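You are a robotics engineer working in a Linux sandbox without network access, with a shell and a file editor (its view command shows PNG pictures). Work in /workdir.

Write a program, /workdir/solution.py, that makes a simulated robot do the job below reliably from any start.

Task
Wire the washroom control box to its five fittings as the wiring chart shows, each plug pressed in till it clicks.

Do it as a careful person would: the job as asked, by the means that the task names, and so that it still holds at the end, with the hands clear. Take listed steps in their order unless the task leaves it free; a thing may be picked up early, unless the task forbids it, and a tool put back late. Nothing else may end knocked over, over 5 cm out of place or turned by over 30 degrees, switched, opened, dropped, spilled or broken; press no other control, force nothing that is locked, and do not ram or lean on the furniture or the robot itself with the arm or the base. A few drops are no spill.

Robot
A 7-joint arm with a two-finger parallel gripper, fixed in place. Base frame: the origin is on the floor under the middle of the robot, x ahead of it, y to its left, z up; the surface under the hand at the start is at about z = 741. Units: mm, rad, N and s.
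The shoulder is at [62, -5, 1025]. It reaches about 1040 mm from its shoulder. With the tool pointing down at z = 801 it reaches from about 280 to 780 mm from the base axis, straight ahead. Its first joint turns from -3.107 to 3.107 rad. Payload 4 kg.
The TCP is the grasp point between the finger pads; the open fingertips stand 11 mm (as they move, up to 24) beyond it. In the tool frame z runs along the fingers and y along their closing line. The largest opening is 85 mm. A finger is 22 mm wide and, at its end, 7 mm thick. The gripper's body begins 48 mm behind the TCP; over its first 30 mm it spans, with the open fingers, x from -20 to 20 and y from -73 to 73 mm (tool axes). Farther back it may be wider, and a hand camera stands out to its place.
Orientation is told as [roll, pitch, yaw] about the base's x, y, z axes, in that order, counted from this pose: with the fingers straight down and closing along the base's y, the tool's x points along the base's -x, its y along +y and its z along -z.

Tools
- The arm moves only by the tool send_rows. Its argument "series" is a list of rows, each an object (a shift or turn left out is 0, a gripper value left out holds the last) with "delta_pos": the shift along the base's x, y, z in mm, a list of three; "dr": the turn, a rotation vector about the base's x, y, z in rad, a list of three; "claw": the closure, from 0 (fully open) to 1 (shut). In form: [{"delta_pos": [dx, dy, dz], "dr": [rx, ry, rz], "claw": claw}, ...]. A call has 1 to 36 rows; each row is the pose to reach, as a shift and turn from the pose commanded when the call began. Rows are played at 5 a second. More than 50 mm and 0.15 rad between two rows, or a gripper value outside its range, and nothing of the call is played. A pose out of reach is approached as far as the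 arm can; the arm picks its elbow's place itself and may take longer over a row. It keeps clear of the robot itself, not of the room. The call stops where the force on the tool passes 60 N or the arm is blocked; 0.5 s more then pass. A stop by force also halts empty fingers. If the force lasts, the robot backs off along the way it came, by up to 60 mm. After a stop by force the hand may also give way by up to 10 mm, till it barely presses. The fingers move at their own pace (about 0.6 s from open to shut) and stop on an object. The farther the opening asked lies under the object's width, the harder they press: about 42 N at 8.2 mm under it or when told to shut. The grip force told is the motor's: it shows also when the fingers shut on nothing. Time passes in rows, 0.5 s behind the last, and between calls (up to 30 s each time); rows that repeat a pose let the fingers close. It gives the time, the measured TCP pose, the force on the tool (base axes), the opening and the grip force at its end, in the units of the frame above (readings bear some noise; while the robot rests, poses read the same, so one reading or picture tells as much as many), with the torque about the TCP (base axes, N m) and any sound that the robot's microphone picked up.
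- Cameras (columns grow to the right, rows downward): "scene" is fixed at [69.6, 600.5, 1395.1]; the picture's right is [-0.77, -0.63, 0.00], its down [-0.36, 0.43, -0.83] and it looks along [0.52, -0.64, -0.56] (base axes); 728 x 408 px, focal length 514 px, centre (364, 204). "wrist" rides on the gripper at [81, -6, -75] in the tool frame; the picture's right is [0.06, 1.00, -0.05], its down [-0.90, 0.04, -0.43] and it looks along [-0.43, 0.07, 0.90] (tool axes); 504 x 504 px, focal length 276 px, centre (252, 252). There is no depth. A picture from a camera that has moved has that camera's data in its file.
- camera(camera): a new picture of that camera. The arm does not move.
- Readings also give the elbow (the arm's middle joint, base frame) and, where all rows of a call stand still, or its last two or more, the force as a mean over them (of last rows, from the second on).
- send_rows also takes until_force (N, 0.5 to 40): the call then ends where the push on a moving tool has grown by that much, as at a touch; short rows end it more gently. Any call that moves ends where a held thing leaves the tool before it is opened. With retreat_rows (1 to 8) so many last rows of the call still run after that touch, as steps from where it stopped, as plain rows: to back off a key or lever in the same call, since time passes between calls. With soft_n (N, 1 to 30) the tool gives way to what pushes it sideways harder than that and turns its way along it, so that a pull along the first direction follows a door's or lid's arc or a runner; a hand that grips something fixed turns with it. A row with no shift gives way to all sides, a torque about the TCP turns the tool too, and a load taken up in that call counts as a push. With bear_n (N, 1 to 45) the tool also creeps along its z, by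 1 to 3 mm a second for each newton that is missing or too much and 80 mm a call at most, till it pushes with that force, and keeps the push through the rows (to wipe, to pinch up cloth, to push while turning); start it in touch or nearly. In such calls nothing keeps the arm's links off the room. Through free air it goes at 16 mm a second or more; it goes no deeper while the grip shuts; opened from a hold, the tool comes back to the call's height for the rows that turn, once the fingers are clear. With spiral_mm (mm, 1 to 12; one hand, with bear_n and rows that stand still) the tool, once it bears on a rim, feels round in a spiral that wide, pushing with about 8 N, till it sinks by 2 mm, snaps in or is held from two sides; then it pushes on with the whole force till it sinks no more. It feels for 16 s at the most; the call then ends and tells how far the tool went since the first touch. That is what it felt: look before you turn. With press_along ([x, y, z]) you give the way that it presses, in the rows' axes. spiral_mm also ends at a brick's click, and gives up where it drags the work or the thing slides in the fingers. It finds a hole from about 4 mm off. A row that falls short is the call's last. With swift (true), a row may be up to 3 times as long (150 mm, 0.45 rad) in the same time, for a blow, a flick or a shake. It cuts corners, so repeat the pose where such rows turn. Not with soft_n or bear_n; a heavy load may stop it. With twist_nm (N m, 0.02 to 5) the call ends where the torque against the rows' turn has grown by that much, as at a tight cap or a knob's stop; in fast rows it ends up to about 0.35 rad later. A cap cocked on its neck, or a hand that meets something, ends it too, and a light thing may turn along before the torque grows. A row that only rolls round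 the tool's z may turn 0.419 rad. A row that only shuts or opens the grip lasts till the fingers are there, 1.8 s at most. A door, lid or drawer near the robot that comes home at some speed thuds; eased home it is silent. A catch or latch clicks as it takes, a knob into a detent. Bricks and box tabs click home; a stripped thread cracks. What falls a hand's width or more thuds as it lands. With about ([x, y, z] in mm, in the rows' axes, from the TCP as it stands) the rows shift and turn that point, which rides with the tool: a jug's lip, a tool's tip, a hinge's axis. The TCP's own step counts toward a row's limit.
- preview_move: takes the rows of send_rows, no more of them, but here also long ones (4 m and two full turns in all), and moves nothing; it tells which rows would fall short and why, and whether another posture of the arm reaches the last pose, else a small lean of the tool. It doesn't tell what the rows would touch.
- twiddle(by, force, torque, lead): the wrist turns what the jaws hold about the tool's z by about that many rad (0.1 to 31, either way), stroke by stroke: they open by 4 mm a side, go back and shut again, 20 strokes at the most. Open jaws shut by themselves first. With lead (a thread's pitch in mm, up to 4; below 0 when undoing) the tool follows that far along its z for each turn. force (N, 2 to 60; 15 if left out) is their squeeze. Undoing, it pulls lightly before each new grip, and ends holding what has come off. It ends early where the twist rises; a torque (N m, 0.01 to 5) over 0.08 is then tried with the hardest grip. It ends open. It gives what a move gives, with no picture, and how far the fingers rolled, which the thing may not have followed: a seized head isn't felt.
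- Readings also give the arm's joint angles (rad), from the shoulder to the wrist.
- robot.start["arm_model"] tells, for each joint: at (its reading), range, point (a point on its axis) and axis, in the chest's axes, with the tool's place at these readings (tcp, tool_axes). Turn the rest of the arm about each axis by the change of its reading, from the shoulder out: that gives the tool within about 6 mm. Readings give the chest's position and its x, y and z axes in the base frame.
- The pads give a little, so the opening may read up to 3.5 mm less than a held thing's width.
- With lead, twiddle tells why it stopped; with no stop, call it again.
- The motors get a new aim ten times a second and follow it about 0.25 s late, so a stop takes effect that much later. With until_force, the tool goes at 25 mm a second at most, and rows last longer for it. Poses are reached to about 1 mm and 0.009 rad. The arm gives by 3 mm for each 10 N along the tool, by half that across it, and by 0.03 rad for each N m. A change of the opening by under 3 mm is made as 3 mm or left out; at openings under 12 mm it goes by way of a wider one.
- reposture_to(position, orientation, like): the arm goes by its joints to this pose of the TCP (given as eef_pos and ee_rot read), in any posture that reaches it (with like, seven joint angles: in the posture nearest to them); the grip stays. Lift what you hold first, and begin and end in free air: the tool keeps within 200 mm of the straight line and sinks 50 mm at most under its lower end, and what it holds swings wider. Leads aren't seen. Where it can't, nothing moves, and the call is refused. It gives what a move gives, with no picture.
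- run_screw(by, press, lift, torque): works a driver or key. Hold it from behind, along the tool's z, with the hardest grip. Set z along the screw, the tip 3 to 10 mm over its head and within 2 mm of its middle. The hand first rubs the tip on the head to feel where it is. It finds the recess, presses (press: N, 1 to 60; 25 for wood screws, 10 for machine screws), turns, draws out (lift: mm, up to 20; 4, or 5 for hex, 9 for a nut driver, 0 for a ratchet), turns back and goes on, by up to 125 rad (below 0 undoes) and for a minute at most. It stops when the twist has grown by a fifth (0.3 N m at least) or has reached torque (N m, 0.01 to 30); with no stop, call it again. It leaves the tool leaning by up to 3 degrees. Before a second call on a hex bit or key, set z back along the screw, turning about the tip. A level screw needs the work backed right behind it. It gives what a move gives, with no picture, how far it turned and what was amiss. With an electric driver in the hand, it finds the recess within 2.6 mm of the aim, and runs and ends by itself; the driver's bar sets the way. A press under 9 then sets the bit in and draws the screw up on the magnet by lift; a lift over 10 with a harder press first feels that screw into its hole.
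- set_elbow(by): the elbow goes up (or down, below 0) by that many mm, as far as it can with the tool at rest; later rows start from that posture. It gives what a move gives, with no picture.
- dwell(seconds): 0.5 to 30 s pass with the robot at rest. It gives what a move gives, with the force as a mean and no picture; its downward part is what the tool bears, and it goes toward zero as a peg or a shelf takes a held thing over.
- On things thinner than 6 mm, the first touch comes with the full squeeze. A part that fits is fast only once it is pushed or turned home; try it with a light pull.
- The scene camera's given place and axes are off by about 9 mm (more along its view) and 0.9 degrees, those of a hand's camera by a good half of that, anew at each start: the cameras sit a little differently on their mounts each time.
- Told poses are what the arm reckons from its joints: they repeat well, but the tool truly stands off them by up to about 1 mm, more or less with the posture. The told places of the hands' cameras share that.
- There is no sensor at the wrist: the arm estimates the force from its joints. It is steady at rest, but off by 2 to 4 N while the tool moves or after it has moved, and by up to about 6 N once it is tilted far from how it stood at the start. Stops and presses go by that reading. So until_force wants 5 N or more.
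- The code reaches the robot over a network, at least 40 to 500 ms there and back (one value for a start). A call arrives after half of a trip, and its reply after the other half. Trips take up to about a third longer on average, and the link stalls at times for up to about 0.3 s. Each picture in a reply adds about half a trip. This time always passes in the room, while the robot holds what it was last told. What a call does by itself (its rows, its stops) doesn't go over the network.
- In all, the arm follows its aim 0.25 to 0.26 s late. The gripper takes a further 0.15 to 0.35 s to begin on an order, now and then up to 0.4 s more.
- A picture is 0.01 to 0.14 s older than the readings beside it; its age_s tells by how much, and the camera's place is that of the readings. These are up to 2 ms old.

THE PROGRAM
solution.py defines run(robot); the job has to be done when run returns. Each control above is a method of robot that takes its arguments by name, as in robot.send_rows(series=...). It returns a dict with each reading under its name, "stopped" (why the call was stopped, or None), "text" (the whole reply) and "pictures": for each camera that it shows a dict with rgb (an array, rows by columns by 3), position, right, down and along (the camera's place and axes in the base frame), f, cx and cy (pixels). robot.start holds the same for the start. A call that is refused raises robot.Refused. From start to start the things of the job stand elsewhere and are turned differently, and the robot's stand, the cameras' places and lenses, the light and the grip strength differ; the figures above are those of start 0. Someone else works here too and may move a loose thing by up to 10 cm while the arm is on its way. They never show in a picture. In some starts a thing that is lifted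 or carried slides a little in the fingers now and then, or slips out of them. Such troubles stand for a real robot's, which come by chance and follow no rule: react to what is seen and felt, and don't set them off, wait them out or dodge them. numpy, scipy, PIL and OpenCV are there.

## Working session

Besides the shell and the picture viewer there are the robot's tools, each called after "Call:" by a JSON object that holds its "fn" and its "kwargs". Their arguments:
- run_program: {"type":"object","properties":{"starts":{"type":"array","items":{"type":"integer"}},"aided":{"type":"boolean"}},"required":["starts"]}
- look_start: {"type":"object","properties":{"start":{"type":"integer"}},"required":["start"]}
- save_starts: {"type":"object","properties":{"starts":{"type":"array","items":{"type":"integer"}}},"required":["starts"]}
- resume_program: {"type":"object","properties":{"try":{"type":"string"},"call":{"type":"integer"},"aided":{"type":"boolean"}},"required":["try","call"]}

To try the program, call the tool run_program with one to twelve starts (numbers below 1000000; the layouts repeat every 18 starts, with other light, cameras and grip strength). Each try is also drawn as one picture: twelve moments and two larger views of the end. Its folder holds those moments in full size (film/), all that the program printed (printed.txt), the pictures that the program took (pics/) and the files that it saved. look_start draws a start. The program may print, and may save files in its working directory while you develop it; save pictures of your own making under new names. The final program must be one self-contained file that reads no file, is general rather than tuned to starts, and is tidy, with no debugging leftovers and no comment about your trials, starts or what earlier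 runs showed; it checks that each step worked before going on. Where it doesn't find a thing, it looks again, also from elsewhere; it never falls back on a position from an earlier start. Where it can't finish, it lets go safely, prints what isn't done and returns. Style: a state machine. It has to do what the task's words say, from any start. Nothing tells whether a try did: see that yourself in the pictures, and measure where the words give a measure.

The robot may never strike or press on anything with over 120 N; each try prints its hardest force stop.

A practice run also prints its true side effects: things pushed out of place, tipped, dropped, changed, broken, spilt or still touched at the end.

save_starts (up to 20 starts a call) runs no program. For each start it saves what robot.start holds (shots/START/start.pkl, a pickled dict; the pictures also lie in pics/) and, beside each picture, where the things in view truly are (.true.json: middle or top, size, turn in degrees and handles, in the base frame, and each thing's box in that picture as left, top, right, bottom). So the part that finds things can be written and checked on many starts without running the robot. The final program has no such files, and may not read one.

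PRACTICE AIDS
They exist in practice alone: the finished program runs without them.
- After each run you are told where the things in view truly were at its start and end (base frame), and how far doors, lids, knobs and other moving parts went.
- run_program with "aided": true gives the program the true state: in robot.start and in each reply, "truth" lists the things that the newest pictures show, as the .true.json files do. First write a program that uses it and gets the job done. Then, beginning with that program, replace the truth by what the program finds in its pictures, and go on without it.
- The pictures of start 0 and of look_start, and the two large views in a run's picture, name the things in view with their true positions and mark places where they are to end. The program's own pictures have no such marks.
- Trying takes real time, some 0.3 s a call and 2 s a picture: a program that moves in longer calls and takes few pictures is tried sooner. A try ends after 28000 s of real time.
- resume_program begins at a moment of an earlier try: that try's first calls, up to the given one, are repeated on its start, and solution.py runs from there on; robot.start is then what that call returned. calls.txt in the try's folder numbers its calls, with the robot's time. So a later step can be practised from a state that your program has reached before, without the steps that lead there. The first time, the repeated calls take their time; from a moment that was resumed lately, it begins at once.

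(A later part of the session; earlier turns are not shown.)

View /workdir/v/scene3.png

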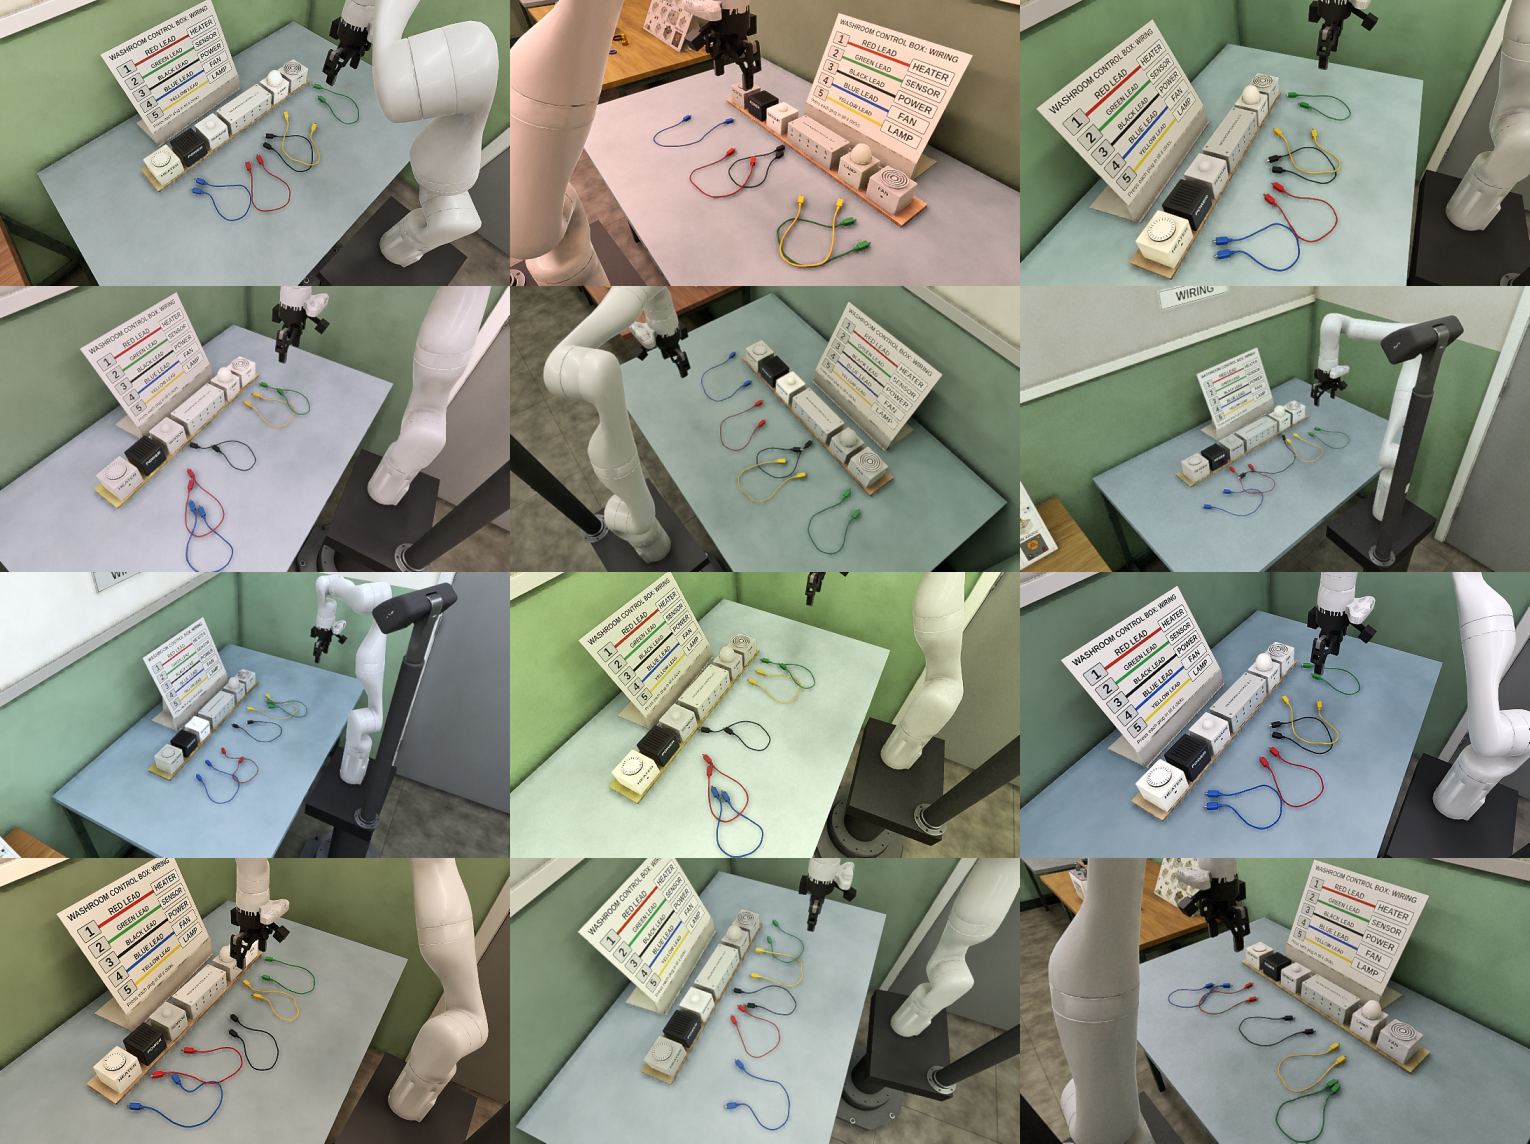

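```bash
cd /workdir && grep -o '{"name": "wiring chart[^}]*}' shots/777777/pics/*.true.json; cat > solution.py <<'E'
import numpy as np, pickle
from scipy.spatial.transform import Rotation as Rot
R0=np.diag([-1.,1,-1])
def run(robot):
    st=dict(p=np.array(robot.start['eef_pos']),R=Rot.from_euler('xyz',robot.start['ee_rot']))
    log=[]
    def go(p,rpy,claw=None,**kw):
        p=np.array(p,float);R=Rot.from_euler('xyz',rpy)
        d=p-st['p'];rv=(R*st['R'].inv()).as_rotvec()
        n=int(max(1,np.ceil(np.linalg.norm(d)/40),np.ceil(np.linalg.norm(rv)/.12)))
        rows=[dict(delta_pos=list(d*(i+1)/n),dr=list(rv*(i+1)/n)) for i in range(n)]
        if claw is not None:
            for r in rows:r['claw']=claw
        r=robot.send_rows(series=rows,**kw)
        st['p']=p;st['R']=R
        print(p,rpy,r['text'],list(r['pictures']) if r.get('pictures') else None, list(r))
        return r
    def pic():
        r=robot.camera(camera='wrist');print('CAM',r['text'],list(r));log.append(r)
    go([600,0,950],[0,-.3,0]);pic()
    go([650,50,1000],[0,-.9,0]);pic()
    go([640,-20,830],[0,-.3,0]);pic()
    go([650,-20,790],[0,-.2,0]);pic()
    go([640,220,830],[0,-.3,0]);pic()
    go([640,-240,830],[0,-.3,0]);pic()
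    go([588,-277,790],[0,0,0]);pic()
    go([588,-277,790],[0,0,1.5]);pic()
    for y in (-300,0,300,450):
      for pit in (0,-.2,-.35):
        d=np.array([740,y,770])-st['p'];rv=(Rot.from_euler('xyz',[0,pit,0])*st['R'].inv()).as_rotvec()
        r=robot.preview_move(series=[dict(delta_pos=list(d),dr=list(rv))]);print(y,pit,r['text'],list(r))
    pickle.dump(log,open('log.pkl','wb'))
E
```

```text
shots/777777/pics/000_scene.true.json:{"name": "wiring chart", "centre": [928.0, 53.0, 925.0], "size": [446.0, 170.0, 376.0], "yaw": -81.0, "tilt": 0, "foot_top_z": [736.0, 1113.0], "box": [81, 0, 305, 248]}
shots/777777/pics/000_wrist.true.json:{"name": "wiring chart", "centre": [928.0, 53.0, 925.0], "size": [446.0, 170.0, 376.0], "yaw": -81.0, "tilt": 0, "foot_top_z": [736.0, 1113.0], "box": [107, 368, 429, 504]}
```

Call:
{"fn": "run_program", "kwargs": {"starts": [0], "aided": true}}

```text
start 0: the program ran to its end; ended at 35 s after 28 calls; force stops 0; side effects: none; picture: runs/003_start0/film.png
truly, at the start (base frame, mm): red lead middle [435.0, 155.0, 744.0]; red plug middle [549.0, 147.0, 749.0], turned -114.0 degrees; red plug middle [542.0, 100.0, 749.0], turned -107.0 degrees; green lead middle [506.0, -312.0, 744.0]; green plug middle [588.0, -277.0, 749.0], turned -95.0 degrees; green plug middle [649.0, -317.0, 749.0], turned -65.0 degrees; black lead middle [481.0, -20.0, 744.0]; black plug middle [567.0, 42.0, 749.0], turned -77.0 degrees; black plug middle [594.0, 5.0, 749.0], turned -44.0 degrees; blue lead middle [497.0, 271.0, 744.0]; blue plug middle [589.0, 333.0, 749.0], turned -55.0 degrees; blue plug middle [609.0, 304.0, 749.0], turned -63.0 degrees; yellow lead middle [489.0, -45.0, 746.0]; yellow plug middle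 [624.0, -109.0, 749.0], turned -123.0 degrees; yellow plug middle [513.0, -145.0, 749.0], turned -153.0 degrees
truly, at the end (base frame, mm): red lead middle [435.0, 155.0, 744.0]; red plug middle [549.0, 147.0, 749.0], turned -114.0 degrees; red plug middle [542.0, 100.0, 749.0], turned -107.0 degrees; green lead middle [506.0, -312.0, 744.0]; green plug middle [588.0, -277.0, 749.0], turned -95.0 degrees; green plug middle [649.0, -317.0, 749.0], turned -65.0 degrees; black lead middle [481.0, -20.0, 744.0]; black plug middle [567.0, 42.0, 749.0], turned -77.0 degrees; black plug middle [594.0, 5.0, 749.0], turned -44.0 degrees; blue lead middle [497.0, 271.0, 744.0]; blue plug middle [589.0, 333.0, 749.0], turned -55.0 degrees; blue plug middle [609.0, 304.0, 749.0], turned -63.0 degrees; yellow lead middle [489.0, -45.0, 746.0]; yellow plug middle [624.0, -109.0, 749.0], turned -123.0 degrees; yellow plug middle [513.0, -145.0, 749.0], turned -153.0 degrees
', 'ee_rot', 'ft_force', 'wrist_torque', 'gripper_width', 'grasp_force', 'joint angles', 'elbow', "joints allow a turn about the tool's z of", 'chest position', 'chest axes', 'truth', 'pictures']
CAM taken ['stopped', 'text', 'taken', 'truth', 'pictures']
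-300 0 would fall short: row 1 (row 1: joint 4 at its end (1 is at the shoulder); short by 7.0 mm and 0.052 rad; no clear posture reaches the last pose from here; it does with the tool turned by [0.0, -0.262, 0.0] rad about the base axes) ['stopped', 'text', 'would fall short', 'truth', 'pictures']
-300 -0.2 every row is in reach ['stopped', 'text', 'every row is in reach', 'truth', 'pictures']
-300 -0.35 every row is in reach ['stopped', 'text', 'every row is in reach', 'truth', 'pictures']
0 0 every row is in reach ['stopped', 'text', 'every row is in reach', 'truth', 'pictures']
0 -0.2 every row is in reach ['stopped', 'text', 'every row is in reach', 'truth', 'pictures']
0 -0.35 every row is in reach ['stopped', 'text', 'every row is in reach', 'truth', 'pictures']
300 0 would fall short: row 1 (row 1: joint 7 at its end (1 is at the shoulder); short by 51.0 mm and 0.14 rad; no clear posture reaches the last pose from here; it does with the tool turned by [0.192, -0.192, 0.0] rad about the base axes) ['stopped', 'text', 'would fall short', 'truth', 'pictures']
300 -0.2 would fall short: row 1 (row 1: joint 7 at its end (1 is at the shoulder); short by 18.0 mm and 0.052 rad; another posture of the arm reaches the last pose) ['stopped', 'text', 'would fall short', 'truth', 'pictures']
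300 -0.35 every row is in reach ['stopped', 'text', 'every row is in reach', 'truth', 'pictures']
450 0 would fall short: row 1 (row 1: joint 7 at its end (1 is at the shoulder); short by 147.0 mm and 0.297 rad; no clear posture reaches the last pose from here; it does with the tool turned by [0.367, -0.367, 0.0] rad about the base axes) ['stopped', 'text', 'would fall short', 'truth', 'pictures']
450 -0.2 would fall short: row 1 (row 1: joint 7 at its end (1 is at the shoulder); short by 107.0 mm and 0.227 rad; no clear posture reaches the last pose from here; it does with the tool turned by [0.367, -0.367, 0.07] rad about the base axes) ['stopped', 'text', 'would fall short', 'truth', 'pictures']
450 -0.35 would fall short: row 1 (row 1: joint 7 at its end (1 is at the shoulder); short by 82.0 mm and 0.175 rad; another posture of the arm reaches the last pose) ['stopped', 'text', 'would fall short', 'truth', 'pictures']
```

```bash
cd /workdir; ls runs/003_start0 runs/003_start0/pics; head -c 5000 runs/003_start0/printed.txt | grep -v chest; cat runs/003_start0/calls.txt | cut -c1-150 | head -8
```

```text
runs/003_start0:
calls.txt
film
film.png
log.pkl
pics
printed.txt
solution.py

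runs/003_start0/pics:
000_scene.json
000_scene.png
000_wrist.json
000_wrist.png
002_wrist.json
002_wrist.png
004_wrist.json
004_wrist.png
007_wrist.json
007_wrist.png
010_wrist.json
010_wrist.png
012_wrist.json
012_wrist.png
015_wrist.json
015_wrist.png
017_wrist.json
017_wrist.png
020_wrist.json
020_wrist.png
[600.   0. 950.] [0, -0.3, 0] time_s: 1.6
eef_pos: [599.7, -0.4, 950.1]
ee_rot: [-0.004, -0.295, -0.001]
ft_force: [-1.9, 0.5, 0.2]
wrist_torque: [0.22, -0.58, 0.0]
gripper_width: 85.1
grasp_force: 0.0
joint angles: [0.426, 0.483, 0.63, 1.681, -0.429, 0.801, -2.777]
elbow: [243.9, 76.2, 1396.0]
joints allow a turn about the tool's z of: [0.873, -6.283]
CAM taken ['stopped', 'text', 'taken', 'truth', 'pictures']
[ 650.   50. 1000.] [0, -0.9, 0] time_s: 4.8
eef_pos: [649.1, 50.1, 1000.2]
ee_rot: [0.002, -0.895, -0.005]
ft_force: [-0.2, 1.1, 0.7]
wrist_torque: [0.15, -0.26, -0.18]
gripper_width: 85.1
grasp_force: 0.0
joint angles: [0.119, 0.332, -0.028, 2.058, -0.731, -0.183, -2.506]
elbow: [196.0, 11.1, 1423.1]
joints allow a turn about the tool's z of: [1.396, -6.283]
CAM taken ['stopped', 'text', 'taken', 'truth', 'pictures']
[640. -20. 830.] [0, -0.3, 0] time_s: 8.5
eef_pos: [640.5, -19.6, 830.0]
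ee_rot: [-0.002, -0.302, 0.0]
ft_force: [0.4, 0.3, 0.6]
wrist_torque: [0.24, 0.09, 0.02]
gripper_width: 85.1
grasp_force: 0.0
joint angles: [0.251, 0.721, 0.463, 1.686, -0.621, 0.56, -2.587]
elbow: [331.9, 63.9, 1338.9]
joints allow a turn about the tool's z of: [0.873, -6.283]
CAM taken ['stopped', 'text', 'taken', 'truth', 'pictures']
[650. -20. 790.] [0, -0.2, 0] time_s: 11.5
eef_pos: [649.7, -19.4, 790.3]
ee_rot: [0.0, -0.199, 0.0]
ft_force: [0.9, 0.2, 0.2]
wrist_torque: [0.15, -0.07, -0.15]
gripper_width: 85.1
grasp_force: 0.0
joint angles: [0.244, 0.848, 0.482, 1.553, -0.604, 0.681, -2.635]
elbow: [370.0, 71.0, 1301.0]
joints allow a turn about the tool's z of: [0.698, -6.283]
CAM taken ['stopped', 'text', 'taken', 'truth', 'pictures']
[640. 220. 830.] [0, -0.3, 0] time_s: 15.5
eef_pos: [640.1, 218.9, 829.7]
ee_rot: [-0.002, -0.296, 0.004]
ft_force: [0.6, 1.0, 0.7]
wrist_torque: [0.12, -0.01, -0.09]
gripper_width: 85.1
grasp_force: 0.1
joint angles: [0.892, 0.915, 0.871, 1.51, -0.819, 0.785, -2.946]
elbow: [276.8, 256.9, 1277.9]
joints allow a turn about the tool's z of: [0.175, -6.283]
CAM taken ['stopped', 'text', 'taken', 'truth', 'pictures']
[ 640. -240.  830.] [0, -0.3, 0] time_s: 20.4
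eef_pos: [640.7, -239.7, 831.0]
ee_rot: [-0.002, -0.296, 0.004]
ft_force: [-0.4, -0.7, 0.0]
wrist_torque: [0.08, -0.15, 0.01]
gripper_width: 85.1
grasp_force: 0.1
joint angles: [-0.084, 0.864, 0.675, 1.468, -0.901, 0.855, -2.053]
elbow: [380.9, -34.2, 1294.9]
joints allow a turn about the tool's z of: [1.047, -6.283]
CAM taken ['stopped', 'text', 'taken', 'truth', 'pictures']
[ 588. -277.  790.] [0, 0, 0] time_s: 23.5
eef_pos: [587.9, -277.3, 789.4]
ee_rot: [-0.004, -0.002, -0.004]
ft_force: [-0.1, 0.2, 0.4]
wrist_torque: [0.02, -0.13, -0.05]
gripper_width: 85.1
grasp_force: 0.0
joint angles: [-0.122, 1.026, 0.763, 1.267, -0.714, 1.117, -2.201]
elbow: [418.0, -51.0, 1238.9]
joints allow a turn about the tool's z of: [1.047, -6.283]
1 1.6 s send_rows
2 2.0 s camera
3 4.8 s send_rows
4 5.3 s camera
5 8.5 s send_rows
6 9.0 s camera
7 11.5 s send_rows
8 12.1 s camera
```

```bash
cd /workdir && cat > m.py <<'E'
import sys,cv2,numpy as np,glob
# usage: m.py out cols scale files...
out,cols,sc=sys.argv[1],int(sys.argv[2]),float(sys.argv[3])
ims=[]
for f in sys.argv[4:]:
    im=cv2.imread(f); 
    if 'wrist' in f: im=im[::-1,::-1].copy()
    im=cv2.resize(im,None,fx=sc,fy=sc,interpolation=cv2.INTER_CUBIC if sc>1 else cv2.INTER_AREA)
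    cv2.putText(im,f.split('/')[-1][:-4],(3,14),0,.45,(255,0,255),1)
    ims.append(im)
h=max(i.shape[0] for i in ims);w=max(i.shape[1] for i in ims)
ims=[cv2.copyMakeBorder(i,0,h-i.shape[0],0,w-i.shape[1],0) for i in ims]
while len(ims)%cols: ims.append(ims[0]*0)
cv2.imwrite(out,np.vstack([np.hstack(ims[j:j+cols]) for j in range(0,len(ims),cols)]))
E
python3 m.py v/a.png 3 1 $(ls runs/003_start0/pics/*wrist.png); grep -A14 "0, 0, 1.5" runs/003_start0/printed.txt | cut -c1-300
```

```text
[ 588. -277.  790.] [0, 0, 1.5] time_s: 27.9
eef_pos: [588.0, -277.4, 789.9]
ee_rot: [0.003, 0.0, 1.499]
ft_force: [-0.6, 0.5, -0.2]
wrist_torque: [-0.08, -0.22, -0.02]
gripper_width: 85.1
grasp_force: 0.0
joint angles: [-0.267, 0.956, 0.443, 1.25, -0.421, 1.028, -0.88]
elbow: [391.9, -97.0, 1265.0]
joints allow a turn about the tool's z of: [2.443, -4.712]
chest position: [0.0, 0.1, 1024.8]
chest axes: [[1.0, 0.0, 0.0], [0.0, 1.0, 0.0], [0.0, 0.0, 1.0]] None ['stopped', 'text', 'time_s', 'eef_pos', 'ee_rot', 'ft_force', 'wrist_torque', 'gripper_width', 'grasp_force', 'joint angles', 'elbow', "joints allow a turn about the tool's z of", 'chest position', 'chest axes', 'truth', 'pictures
CAM taken ['stopped', 'text', 'taken', 'truth', 'pictures']
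-300 0 would fall short: row 1 (row 1: joint 4 at its end (1 is at the shoulder); short by 7.0 mm and 0.052 rad; no clear posture reaches the last pose from here; it does with the tool turned by [0.0, -0.262, 0.0] rad about the base axes) ['stopped', 'text', 'would fall short', 'truth', 'pictures']
-300 -0.2 every row is in reach ['stopped', 'text', 'every row is in reach', 'truth', 'pictures']
```

View /workdir/v/a.png

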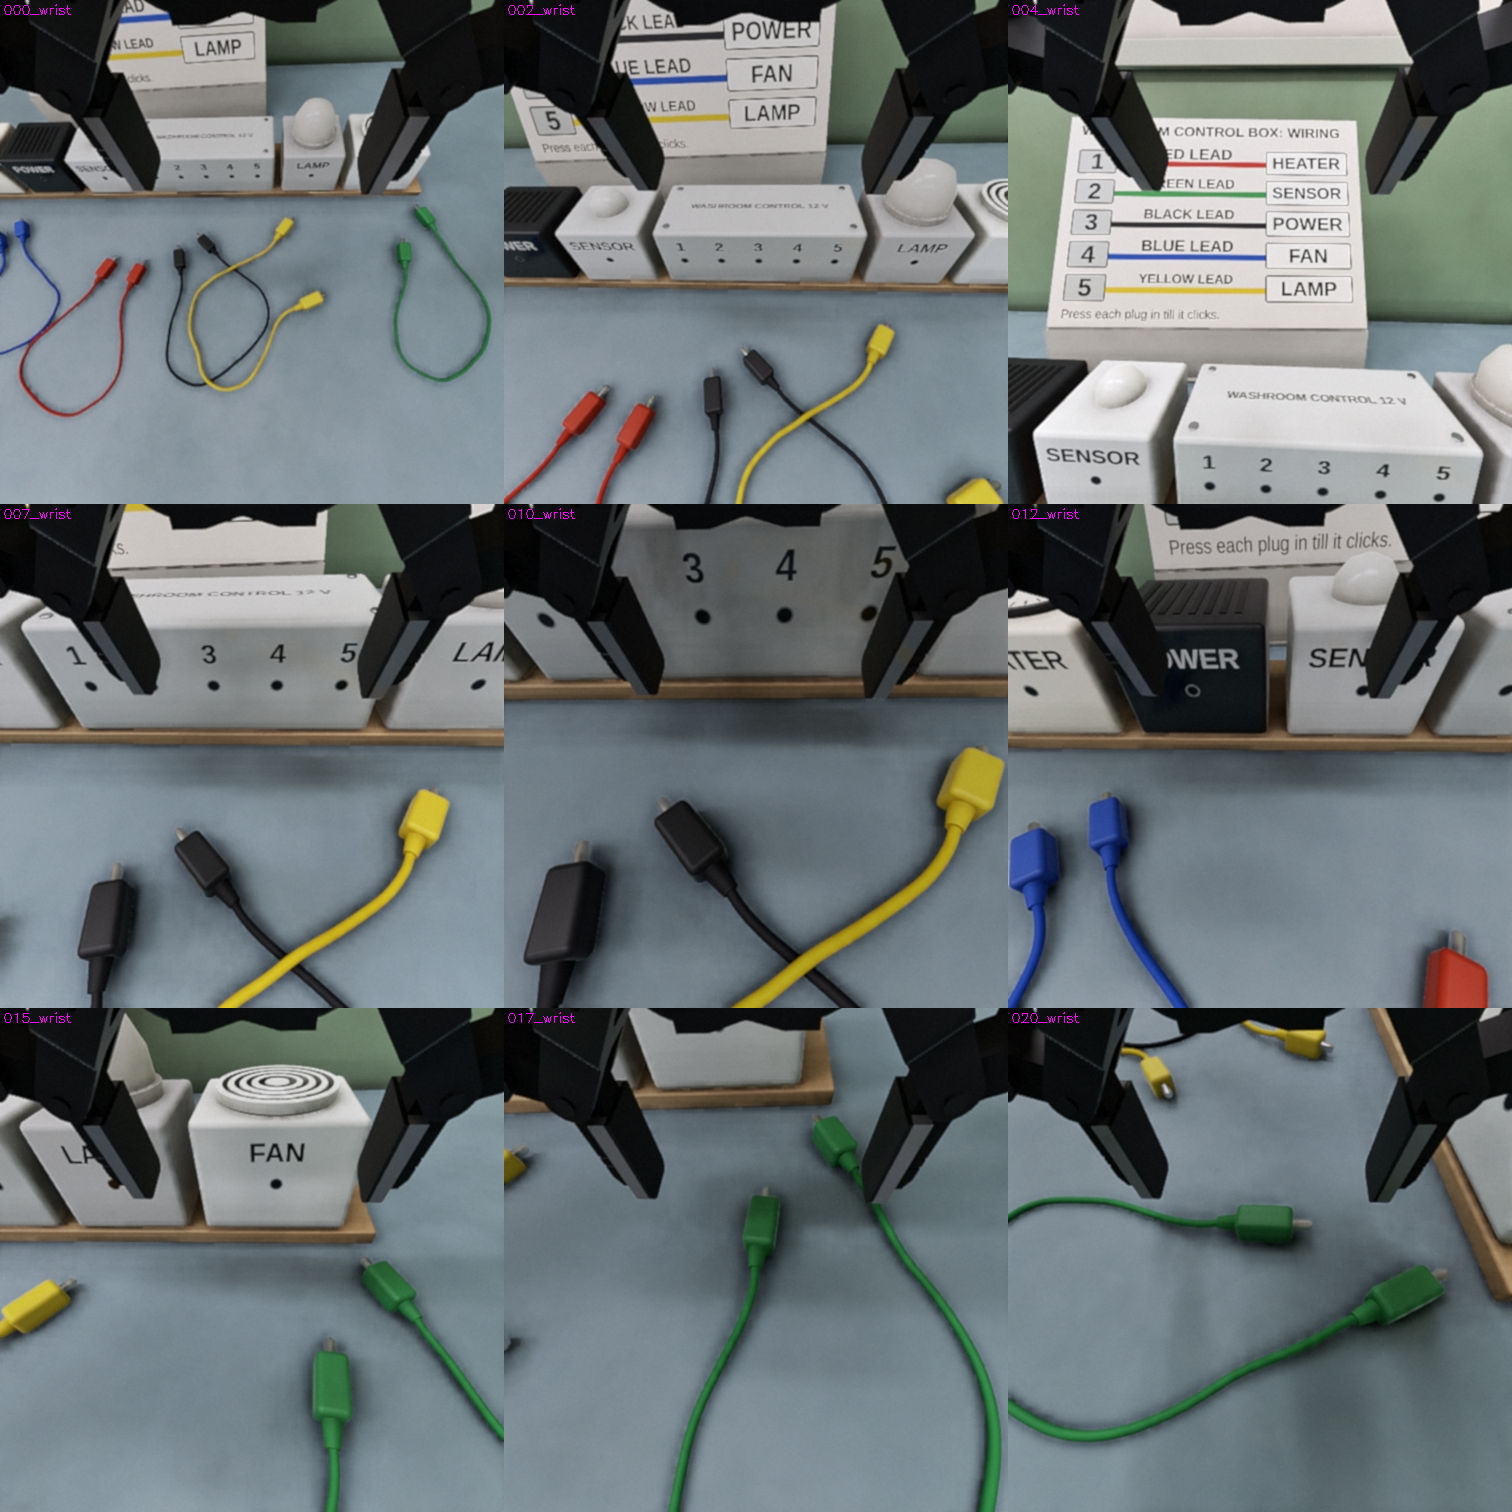

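```bash
cd /workdir && cat > t2.py <<'E'
import pickle,cv2,numpy as np
L=pickle.load(open('runs/003_start0/log.pkl','rb'))
P=[l['pictures']['wrist'] for l in L]
# hand-picked in the upright montage
obs={'sensor':{0:(610-504,260),1:(1096-1008,480),3:(546-504,620-504)},
'1':{0:(684-504,260),1:(1210-1008,486),2:(91,686-504),4:(1505-1008,691-504)},
'2':{0:(721-504,261),1:(1266-1008,489)},
'3':{0:(758-504,261),1:(1323-1008,492),2:(214,686-504),3:(703-504,617-504)},
'4':{0:(796-504,261),1:(1381-1008,495),2:(277,685-504),3:(784-504,615-504)},
'5':{0:(835-504,261),1:(1439-1008,497),2:(341,685-504),3:(869-504,613-504)},
'lamp':{0:(914-504,262),2:(478,684-504)}}
def refine(p,uv):
    g=p['rgb'].mean(2);u,v=503-uv[0],503-uv[1]
    m=(g<(g[v,u]+np.median(g[max(v-14,0):v+15,max(u-14,0):u+15]))/2).astype(np.uint8)
    n,lab,st,c=cv2.connectedComponentsWithStats(m);return c[lab[v,u]],st[lab[v,u]]
def ray(p,uv):
    d=p['along']+p['right']*(uv[0]+.5-p['cx'])/p['f']+p['down']*(uv[1]+.5-p['cy'])/p['f'];return d/np.linalg.norm(d)
for k,o in obs.items():
    A=np.zeros((3,3));b=np.zeros(3);rs=[]
    for i,uv in o.items():
        c,s=refine(P[i],uv);d=ray(P[i],c);M=np.eye(3)-np.outer(d,d);A+=M;b+=M@P[i]['position'];rs.append((M,P[i],s))
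    X=np.linalg.solve(A,b);print(k,X.round(1),[round(float(np.linalg.norm(M@(X-p['position']))),2) for M,p,s in rs],[round(float(s[2]*((X-p['position'])@p['along'])/p['f']),1) for M,p,s in rs])
for k,i,uv in (('fan',5,(276,1184-1008)),('power',4,(1192-1008,690-504)),('heater',4,(1031-1008,691-504))):
    d=ray(P[i],(503-uv[0],503-uv[1]));p=P[i]['position'];print(k,p+d*(X[2]-p[2])/d[2])
a=P[3]['rgb'][::-1,::-1,::-1];b=P[7]['rgb'][::-1,::-1,::-1];c=P[4]['rgb'][::-1,::-1,::-1]
f=lambda x:cv2.resize(x,None,fx=4,fy=4,interpolation=cv2.INTER_CUBIC)
cv2.imwrite('v/a.png',np.vstack([f(b[110:260,80:430]),np.hstack([f(a[70:200,170:320]),f(c[110:240,0:200])])]))
E
python3 t2.py
```

```text
sensor [717.8 172.2 754.7] [22.17, 17.2, 39.3] [7.3, 8.4, 10.7]
1 [684.3  86.9 785.5] [1.71, 2.23, 1.44, 1.04] [6.2, 6.8, 7.4, 7.3]
2 [687.4  48.6 783.7] [1.91, 1.91] [6.2, 6.8]
3 [687.5  10.7 784.7] [1.32, 2.67, 0.68, 1.04] [6.2, 6.7, 6.7, 7.1]
4 [689.5 -27.9 784.4] [1.51, 2.59, 0.66, 0.74] [5.1, 7.4, 7.3, 7.1]
5 [691.7 -67.  784. ] [1.56, 2.24, 0.65, 0.41] [6.1, 7.3, 6.7, 7.5]
lamp [ 690.2 -143.4  786.7] [0.29, 0.29] [6.9, 8.1]
fan [ 691.27135873 -246.79551643  786.69515106]
power [676.89490189 264.85595174 786.69515106]
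heater [671.8608942  361.61565416 786.69515106]
```

View /workdir/v/a.png

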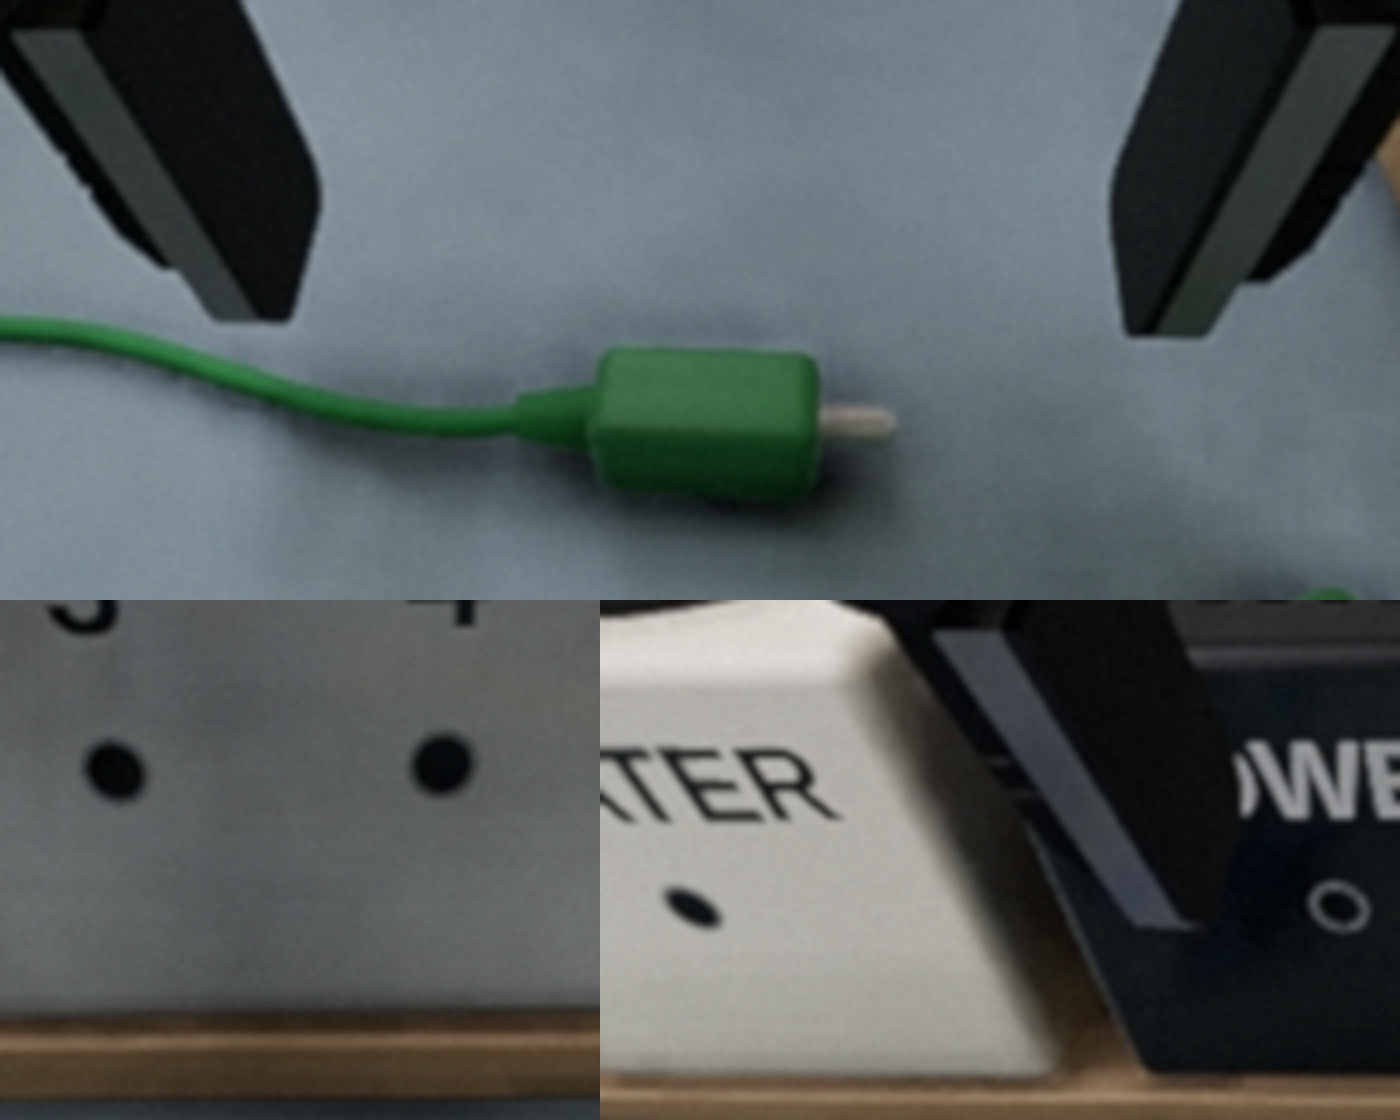

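```bash
cd /workdir && cat > kin.py <<'E'
import pickle,numpy as np
from scipy.spatial.transform import Rotation as Rot
from scipy.optimize import least_squares
S=pickle.load(open('shots/0/start.pkl','rb'));M=S['arm_model'];C=np.array(S['chest position'])
R0=np.diag([-1.,1,-1])
def fk(q):
    R=np.eye(3);t=np.zeros(3)
    for i in range(7):
        a=np.array(M['axis'][i]);p=np.array(M['point'][i]);Q=Rot.from_rotvec(a/np.linalg.norm(a)*(q[i]-M['at'][i])).as_matrix()
        t=t+R@(p-Q@p);R=R@Q
        if i==2: el=R@np.array(M['point'][3])+t+C
    return R@np.array(M['tcp'])+t+C,R@np.array(M['tool_axes']).T,el
lo,hi=np.array(M['range']).T
def ik(p,rpy,q0,w=np.array([0,0,1,0,0,0,0])):
    Rt=Rot.from_euler('xyz',rpy).as_matrix()@R0
    def f(q):
        P,R,_=fk(q);return np.r_[P-p,300*Rot.from_matrix(R@Rt.T).as_rotvec(),w*(q-q0)]
    r=least_squares(f,np.clip(q0,lo+.01,hi-.01),bounds=(lo,hi));return r.x,np.linalg.norm(r.fun[:6])
if __name__=='__main__':
    np.set_printoptions(precision=2,suppress=True)
    for i in range(18):
        s=pickle.load(open(f'shots/{i}/start.pkl','rb'));print(i,s['joint angles'],s['chest position'],s['arm_model']['point'][1])
    print(fk([0.892, 0.915, 0.871, 1.51, -0.819, 0.785, -2.946]))
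    for pit in (-.2,-.35,-.5):
      for p in ([680,-280,785],[680,0,785],[700,380,785],[760,480,785],[500,0,760]):
        for q3 in (0,.6):
            q,e=ik(np.array(p),[0,pit,0],np.array([0,.9,q3,1.3,0,.8,-2.6]));print(pit,p,q,round(e,1))
E
python3 kin.py
```

```text
0 [0.305, 0.368, 0.716, 1.539, -0.244, 1.328, -2.705] [0.0, 0.1, 1024.8] [61.6, -5.1, 0.0]
1 [-0.007, 0.234, 0.578, 1.471, -0.127, 1.475, -2.56] [0.1, 0.0, 1024.9] [60.0, -5.4, 0.0]
2 [0.986, 0.295, -0.044, 1.499, 0.012, 1.347, 2.11] [-0.0, -0.0, 1024.8] [64.5, -3.0, 0.0]
3 [0.843, 0.183, 0.009, 1.621, -0.002, 1.339, 2.309] [0.2, 0.2, 1024.9] [64.0, -3.6, 0.0]
4 [-0.131, 0.471, 0.607, 1.299, -0.264, 1.45, -2.426] [-0.1, -0.2, 1024.7] [59.3, -5.3, 0.0]
5 [0.302, 0.436, -0.384, 1.175, 0.157, 1.559, 2.489] [0.0, -0.1, 1024.8] [61.6, -5.1, 0.0]
6 [-0.386, 0.415, -1.082, 1.539, 0.37, 1.41, 2.419] [0.2, 0.1, 1024.8] [58.0, -5.0, 0.0]
7 [0.918, 0.232, 0.049, 1.367, -0.01, 1.543, 2.271] [-0.0, 0.0, 1024.8] [64.3, -3.3, 0.0]
8 [0.058, 0.487, 0.728, 1.319, -0.318, 1.45, -2.492] [0.2, -0.0, 1024.6] [60.3, -5.4, 0.0]
9 [0.958, 0.201, -0.024, 1.407, 0.005, 1.534, 2.157] [0.2, 0.1, 1024.7] [64.4, -3.1, 0.0]
10 [0.939, 0.267, 0.007, 1.428, 0.002, 1.45, 2.211] [-0.2, -0.1, 1024.8] [64.3, -3.2, 0.0]
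11 [0.824, 0.342, -0.086, 1.527, 0.026, 1.272, 2.231] [-0.0, -0.0, 1024.9] [63.9, -3.7, 0.0]
12 [0.115, 0.215, 0.382, 1.492, -0.08, 1.452, -2.873] [-0.1, 0.1, 1024.9] [60.6, -5.3, 0.0]
13 [0.079, 0.284, 0.586, 1.492, -0.157, 1.412, -2.628] [0.1, -0.2, 1024.6] [60.4, -5.4, 0.0]
14 [-0.801, 0.815, -1.702, 1.583, 0.812, 1.658, 2.272] [0.0, 0.0, 1024.7] [56.1, -3.7, 0.0]
15 [0.225, 0.307, 0.606, 1.445, -0.175, 1.443, -2.763] [0.1, 0.0, 1024.9] [61.2, -5.2, 0.0]
16 [-0.82, 0.838, -1.714, 1.6, 0.831, 1.656, 2.272] [-0.1, -0.1, 1024.9] [56.1, -3.7, 0.0]
17 [0.939, 0.284, -0.024, 1.527, 0.007, 1.33, 2.176] [-0.0, -0.1, 1024.7] [64.3, -3.2, 0.0]
(array([640.38, 218.52, 829.25]), array([[-0.96, -0.  ,  0.29],
       [-0.  ,  1.  , -0.  ],
       [-0.29, -0.  , -0.96]]), array([ 277.19,  257.18, 1277.47]))
-0.2 [680, -280, 785] [-0.47  1.01  0.    1.11 -0.12  0.85 -2.6 ] 0.0
-0.2 [680, -280, 785] [-0.2   1.06  0.6   1.12 -0.75  0.99 -2.25] 0.0
-0.2 [680, 0, 785] [ 0.05  0.87  0.09  1.42 -0.11  0.65 -3.05] 0.0
-0.2 [680, 0, 785] [ 0.32  0.93  0.6   1.44 -0.71  0.78 -2.63] 0.0
-0.2 [700, 380, 785] [ 0.99  1.45  1.56  1.   -1.54  1.39 -3.05] 37.9
-0.2 [700, 380, 785] [ 0.99  1.45  1.56  1.   -1.54  1.39 -3.05] 37.9
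-0.2 [760, 480, 785] [ 0.95  1.43  1.41  0.85 -1.54  1.2  -3.05] 104.0
-0.2 [760, 480, 785] [ 0.95  1.43  1.41  0.85 -1.54  1.2  -3.05] 104.0
-0.2 [500, 0, 760] [ 0.01  0.67  0.02  2.09 -0.09  0.18 -3.05] 0.0
-0.2 [500, 0, 760] [ 0.42  0.74  0.6   2.11 -1.17  0.43 -2.04] 0.0
-0.35 [680, -280, 785] [-0.5   0.94 -0.    1.31 -0.29  0.6  -2.42] 0.0
-0.35 [680, -280, 785] [-0.2   1.    0.6   1.32 -0.98  0.81 -2.  ] 0.0
-0.35 [680, 0, 785] [ 0.03  0.82  0.05  1.61 -0.1   0.37 -3.05] 0.0
-0.35 [680, 0, 785] [ 0.35  0.88  0.6   1.62 -0.95  0.55 -2.38] 0.0
-0.35 [700, 380, 785] [ 1.08  1.46  1.57  1.11 -1.54  1.25 -3.05] 22.7
-0.35 [700, 380, 785] [ 1.08  1.46  1.57  1.11 -1.54  1.25 -3.05] 22.7
-0.35 [760, 480, 785] [ 1.01  1.44  1.42  0.92 -1.54  1.08 -3.05] 86.0
-0.35 [760, 480, 785] [ 1.01  1.44  1.42  0.92 -1.54  1.08 -3.05] 86.0
-0.35 [500, 0, 760] [-0.02  0.66 -0.02  2.24 -0.08 -0.11 -3.05] 0.0
-0.35 [500, 0, 760] [-0.02  0.66 -0.02  2.24 -0.08 -0.11 -3.05] 0.0
-0.5 [680, -280, 785] [-0.54  0.91 -0.    1.47 -0.67  0.4  -2.03] 0.0
-0.5 [680, -280, 785] [-0.21  0.97  0.6   1.49 -1.31  0.72 -1.65] 0.0
-0.5 [680, 0, 785] [ 0.    0.79  0.01  1.77 -0.09  0.08 -3.05] 0.0
-0.5 [680, 0, 785] [ 0.38  0.86  0.6   1.79 -1.48  0.41 -1.86] 0.0
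-0.5 [700, 380, 785] [ 1.17  1.48  1.56  1.22 -1.54  1.08 -3.05] 10.7
-0.5 [700, 380, 785] [ 1.17  1.48  1.56  1.22 -1.54  1.08 -3.05] 10.7
-0.5 [760, 480, 785] [ 1.08  1.46  1.42  1.   -1.54  0.94 -3.05] 70.7
-0.5 [760, 480, 785] [ 1.08  1.46  1.42  1.   -1.54  0.94 -3.05] 70.7
-0.5 [500, 0, 760] [-0.05  0.71 -0.06  2.37 -0.07 -0.44 -3.05] 0.0
-0.5 [500, 0, 760] [-0.05  0.71 -0.06  2.37 -0.07 -0.44 -3.05] 0.0
```

```bash
cd /workdir && cat > t3.py <<'E'
from kin import *
np.set_printoptions(precision=2,suppress=True)
for s in (1,-1):
  q0=np.array([.5*s,1.1,1.1*s,1.5,1.9*s,-1,.9*s])
  for p,yaw in (([680,-280,785],0),([680,0,785],0),([700,380,785],0),([735,475,785],0),([500,0,760],0),([450,-300,760],0),([450,450,760],0),([500,0,760],1.5),([500,0,760],-1.5),([450,100,760],2.5*-s),([560,80,980],0)):
            q,e=ik(np.array(p),[0,-.4,yaw],q0,np.array([0,0,10,0,0,0,0]));print(s,p,yaw,q,round(e,1),fk(q)[2].round())
E
python3 t3.py
```

```text
1 [680, -280, 785] 0 [ 0.    1.17  1.1   1.39  1.66 -1.11  1.37] 0.0 [ 450.   -8. 1183.]
1 [680, 0, 785] 0 [ 0.6   1.08  1.1   1.69  1.67 -0.87  1.06] 0.0 [ 373.  206. 1217.]
1 [700, 380, 785] 0 [ 1.03  1.27  1.1   1.04  2.14 -0.95 -0.15] 0.0 [ 277.  340. 1145.]
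1 [735, 475, 785] 0 [ 0.8   1.45  1.1   0.23  2.29 -1.26 -0.64] 0.0 [ 357.  295. 1070.]
1 [500, 0, 760] 0 [ 0.73  0.98  1.1   2.31  1.25 -0.84  1.71] 0.0 [ 328.  228. 1256.]
1 [450, -300, 760] 0 [-0.15  1.05  1.1   2.04  1.5  -1.15  2.15] 0.0 [ 421.  -64. 1231.]
1 [450, 450, 760] 0 [ 1.61  1.17  1.1   1.6   2.13 -0.74 -0.28] 0.0 [  54.  389. 1185.]
1 [500, 0, 760] 1.5 [ 0.38  1.09  1.1   1.88  1.81 -1.4   2.82] 0.0 [ 412.  132. 1215.]
1 [500, 0, 760] -1.5 [ 0.93  1.09  1.1   1.88  2.36 -0.77 -1.03] 0.0 [ 293.  295. 1215.]
1 [450, 100, 760] -2.5 [ 0.93  1.16  1.1   1.63  2.38 -1.31 -2.13] 0.0 [ 300.  305. 1188.]
1 [560, 80, 980] 0 [ 1.    0.43  1.1   1.85  2.56 -0.74  0.35] 0.0 [ 166.  147. 1405.]
-1 [680, -280, 785] 0 [-1.    1.23 -1.1   1.34 -1.94 -0.83 -0.23] 0.0 [ 267. -336. 1171.]
-1 [680, 0, 785] 0 [-0.58  1.15 -1.1   1.64 -1.62 -0.88 -1.07] 0.0 [ 374. -216. 1203.]
-1 [700, 380, 785] 0 [ 0.27  1.32 -1.1   0.99 -1.66 -1.19 -1.26] 0.0 [ 453.  100. 1136.]
-1 [735, 475, 785] 0 [ 0.65  1.49 -1.1   0.18 -1.75 -1.3  -0.85] 0.0 [ 399.  246. 1065.]
-1 [500, 0, 760] 0 [-0.72  1.07 -1.1   2.26 -1.21 -0.89 -1.69] 0.0 [ 330. -247. 1233.]
-1 [450, -300, 760] 0 [-1.51  1.12 -1.1   1.99 -1.66 -0.61 -0.42] 0.0 [  75. -376. 1213.]
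-1 [450, 450, 760] 0 [ 0.48  1.23 -1.1   1.55 -1.56 -1.28 -2.  ] 0.0 [ 414.  175. 1172.]
-1 [500, 0, 760] 1.5 [-0.9   1.16 -1.1   1.83 -2.29 -0.78  1.  ] 0.0 [ 290. -306. 1199.]
-1 [500, 0, 760] -1.5 [-0.36  1.16 -1.1   1.83 -1.76 -1.42 -2.83] 0.0 [ 415. -143. 1199.]
-1 [450, 100, 760] 2.5 [-0.53  1.19 -1.1   1.69 -2.38 -1.11  1.73] 0.0 [ 390. -206. 1185.]
-1 [560, 80, 980] 0 [-0.55  0.51 -1.1   1.81 -2.29 -0.86 -0.91] 0.0 [ 227. -113. 1394.]
```

```bash
cd /workdir && mkdir -p src && cat > src/a_head.py <<'E'
"""Wires the washroom control box to its five fittings as the wiring chart shows."""
import itertools

import cv2
import numpy as np
from scipy import ndimage
from scipy.optimize import least_squares, linear_sum_assignment
from scipy.spatial import cKDTree
from scipy.spatial.transform import Rotation

UP = np.array([0.0, 0.0, 1.0])
TOOL_DOWN = np.diag([-1.0, 1.0, -1.0])


# ---------------------------------------------------------------- geometry

def rot(vector):
    return Rotation.from_rotvec(vector).as_matrix()


def rotvec(matrix):
    return Rotation.from_matrix(matrix).as_rotvec()


def unit(vector):
    return vector / np.linalg.norm(vector, axis=-1, keepdims=True)


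def wrap(angle):
    return (angle + np.pi) % (2 * np.pi) - np.pi


def heading(yaw):
    return np.array([np.cos(yaw), np.sin(yaw), 0.0])


def tool_axes(yaw, lean, roll=0.0):
    """The tool's axes when the fingers point down and, by `lean`, ahead along `yaw`."""
    return Rotation.from_euler("yxz", [-lean, roll, yaw]).as_matrix() @ TOOL_DOWN


class Pose:
    """A frame: its origin p and its axes as the columns of R."""

    def __init__(self, p, R):
        self.p, self.R = np.array(p, float), np.array(R, float)

    def __matmul__(self, other):
        return Pose(self.out(other.p), self.R @ other.R)

    def out(self, points):
        return np.asarray(points, float) @ self.R.T + self.p

    def into(self, points):
        return (np.asarray(points, float) - self.p) @ self.R

    def inverse(self):
        return Pose(-self.p @ self.R, self.R.T)

    def shifted(self, by):
        return Pose(self.p + by, self.R)

E
cat > src/b_arm.py <<'E'

# ---------------------------------------------------------------- the arm

class Kinematics:
    """The arm's model. It works with the elbow swung out and the wrist flipped, where
    no joint comes near its end while the hand camera is on the robot's side."""

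    POSTURE = np.array([0.6, 1.0, 1.1, 1.6, 1.9, -1.0, 0.8])

    def __init__(self, start):
        model = start["arm_model"]
        self.chest = Pose(start["chest position"], np.transpose(start["chest axes"]))
        self.at = np.array(model["at"])
        self.points = np.array(model["point"])
        self.axes = unit(np.array(model["axis"]))
        self.tool = Pose(model["tcp"], np.transpose(model["tool_axes"]))
        self.low, self.high = np.transpose(model["range"]) + [[0.12], [-0.12]]

    def forward(self, joints):
        """The tool's pose and its Jacobian."""
        frame, points, axes = self.chest, [], []
        for point, axis, angle in zip(self.points, self.axes, joints - self.at):
            points.append(frame.out(point))
            axes.append(frame.R @ axis)
            turn = rot(axis * angle)
            frame = frame @ Pose(point - turn @ point, turn)
        tool = frame @ self.tool
        return tool, np.hstack([np.cross(axes, tool.p - np.array(points)), axes]).T

    def solve(self, target, yaw=0.0):
        """Joint angles for the pose in the working posture, or None out of reach."""
        joints = self.POSTURE.copy()
        bearing = np.arctan2(target.p[1], target.p[0])
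        joints[0] += bearing
        joints[6] = np.clip(joints[6] + yaw - bearing, -2.8, 2.8)
        free, weights = [0, 1, 3, 4, 5, 6], np.repeat([1.0, 300.0], 3)
        for _ in range(40):
            tool, jacobian = self.forward(joints)
            error = weights * np.r_[target.p - tool.p, rotvec(target.R @ tool.R.T)]
            if np.linalg.norm(error) < 0.3:
                return joints
            part = weights[:, None] * jacobian[:, free]
            step = np.linalg.solve(part.T @ part + 25 * np.eye(6), part.T @ error)
            joints[free] += step * min(1.0, 0.4 / np.abs(step).max())
            joints = np.clip(joints, self.low, self.high)
        return None

E
cat > exp1.py <<'E'

import pickle
def told(r): return Pose(r['eef_pos'],Rotation.from_euler('xyz',r['ee_rot']).as_matrix()@TOOL_DOWN)
def run(robot):
    np.set_printoptions(precision=3,suppress=True,linewidth=200)
    K=Kinematics(robot.start);st={'cmd':told(robot.start),'r':robot.start};log=[]
    def rep(T,q):
        r=robot.reposture_to(position=T.p.tolist(),orientation=Rotation.from_matrix(T.R@TOOL_DOWN).as_euler('xyz').tolist(),like=q.tolist())
        st['cmd']=T;st['r']=r;print('rep',r['time_s'],r['stopped'],q,np.array(r['joint angles']),told(r).p-T.p,rotvec(told(r).R@T.R.T))
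    def go(T,claw=None):
        d=T.p-st['cmd'].p;rv=rotvec(T.R@st['cmd'].R.T)
        n=int(max(1,np.ceil(np.linalg.norm(d)/40),np.ceil(np.linalg.norm(rv)/.12)))
        r=robot.send_rows(series=[dict(delta_pos=list(d*(i+1)/n),dr=list(rv*(i+1)/n)) for i in range(n)])
        st['cmd']=T;st['r']=r;print('go',r['time_s'],r['stopped'],T.p,np.array(r['joint angles']),told(r).p-T.p,rotvec(told(r).R@T.R.T),r['ft_force'])
    def pic():
        r=robot.camera(camera='wrist');log.append((st['r'],r['pictures']['wrist']))
    T=Pose([560,80,1000],tool_axes(0,.4));q=K.solve(T);q0=np.array(robot.start['joint angles'])
    try: rep(T,q)
    except robot.Refused as e:
        print('refused',e)
        for s in np.linspace(0,1,5)[1:]:
            qq=q0+(q-q0)*s;P=K.forward(qq)[0];print(P.p);rep(P,qq)
    pic()
    for p,yaw,lean in (([580,-130,1000],0,.5),([600,-130,900],0,.5),([600,80,900],0,.5),([600,290,900],0,.5),([580,290,1000],0,.5),([600,80,1120],0,1.1)):
        go(Pose(p,tool_axes(yaw,lean)));pic()
    for p,yaw,lean in (([600,80,850],0,.4),([500,-250,850],1,.4),([500,350,850],-1,.4),([620,80,850],0,.4),([620,81,850],0,.4),([620,82,850],0,.4),([620,82,851],0,.4),([620,82,852],0,.4),([620,82,852],0,.4),([620,82,852],0,.4),([620,81.5,851.5],0,.4),([620,81,851],0,.4),([625,81,851],0,.4),([630,81,851],0,.4)):
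        go(Pose(p,tool_axes(yaw,lean)))
    pickle.dump(log,open('log.pkl','wb'))
E
cat src/a_head.py src/b_arm.py exp1.py > solution.py
```

```text
(no output)
```

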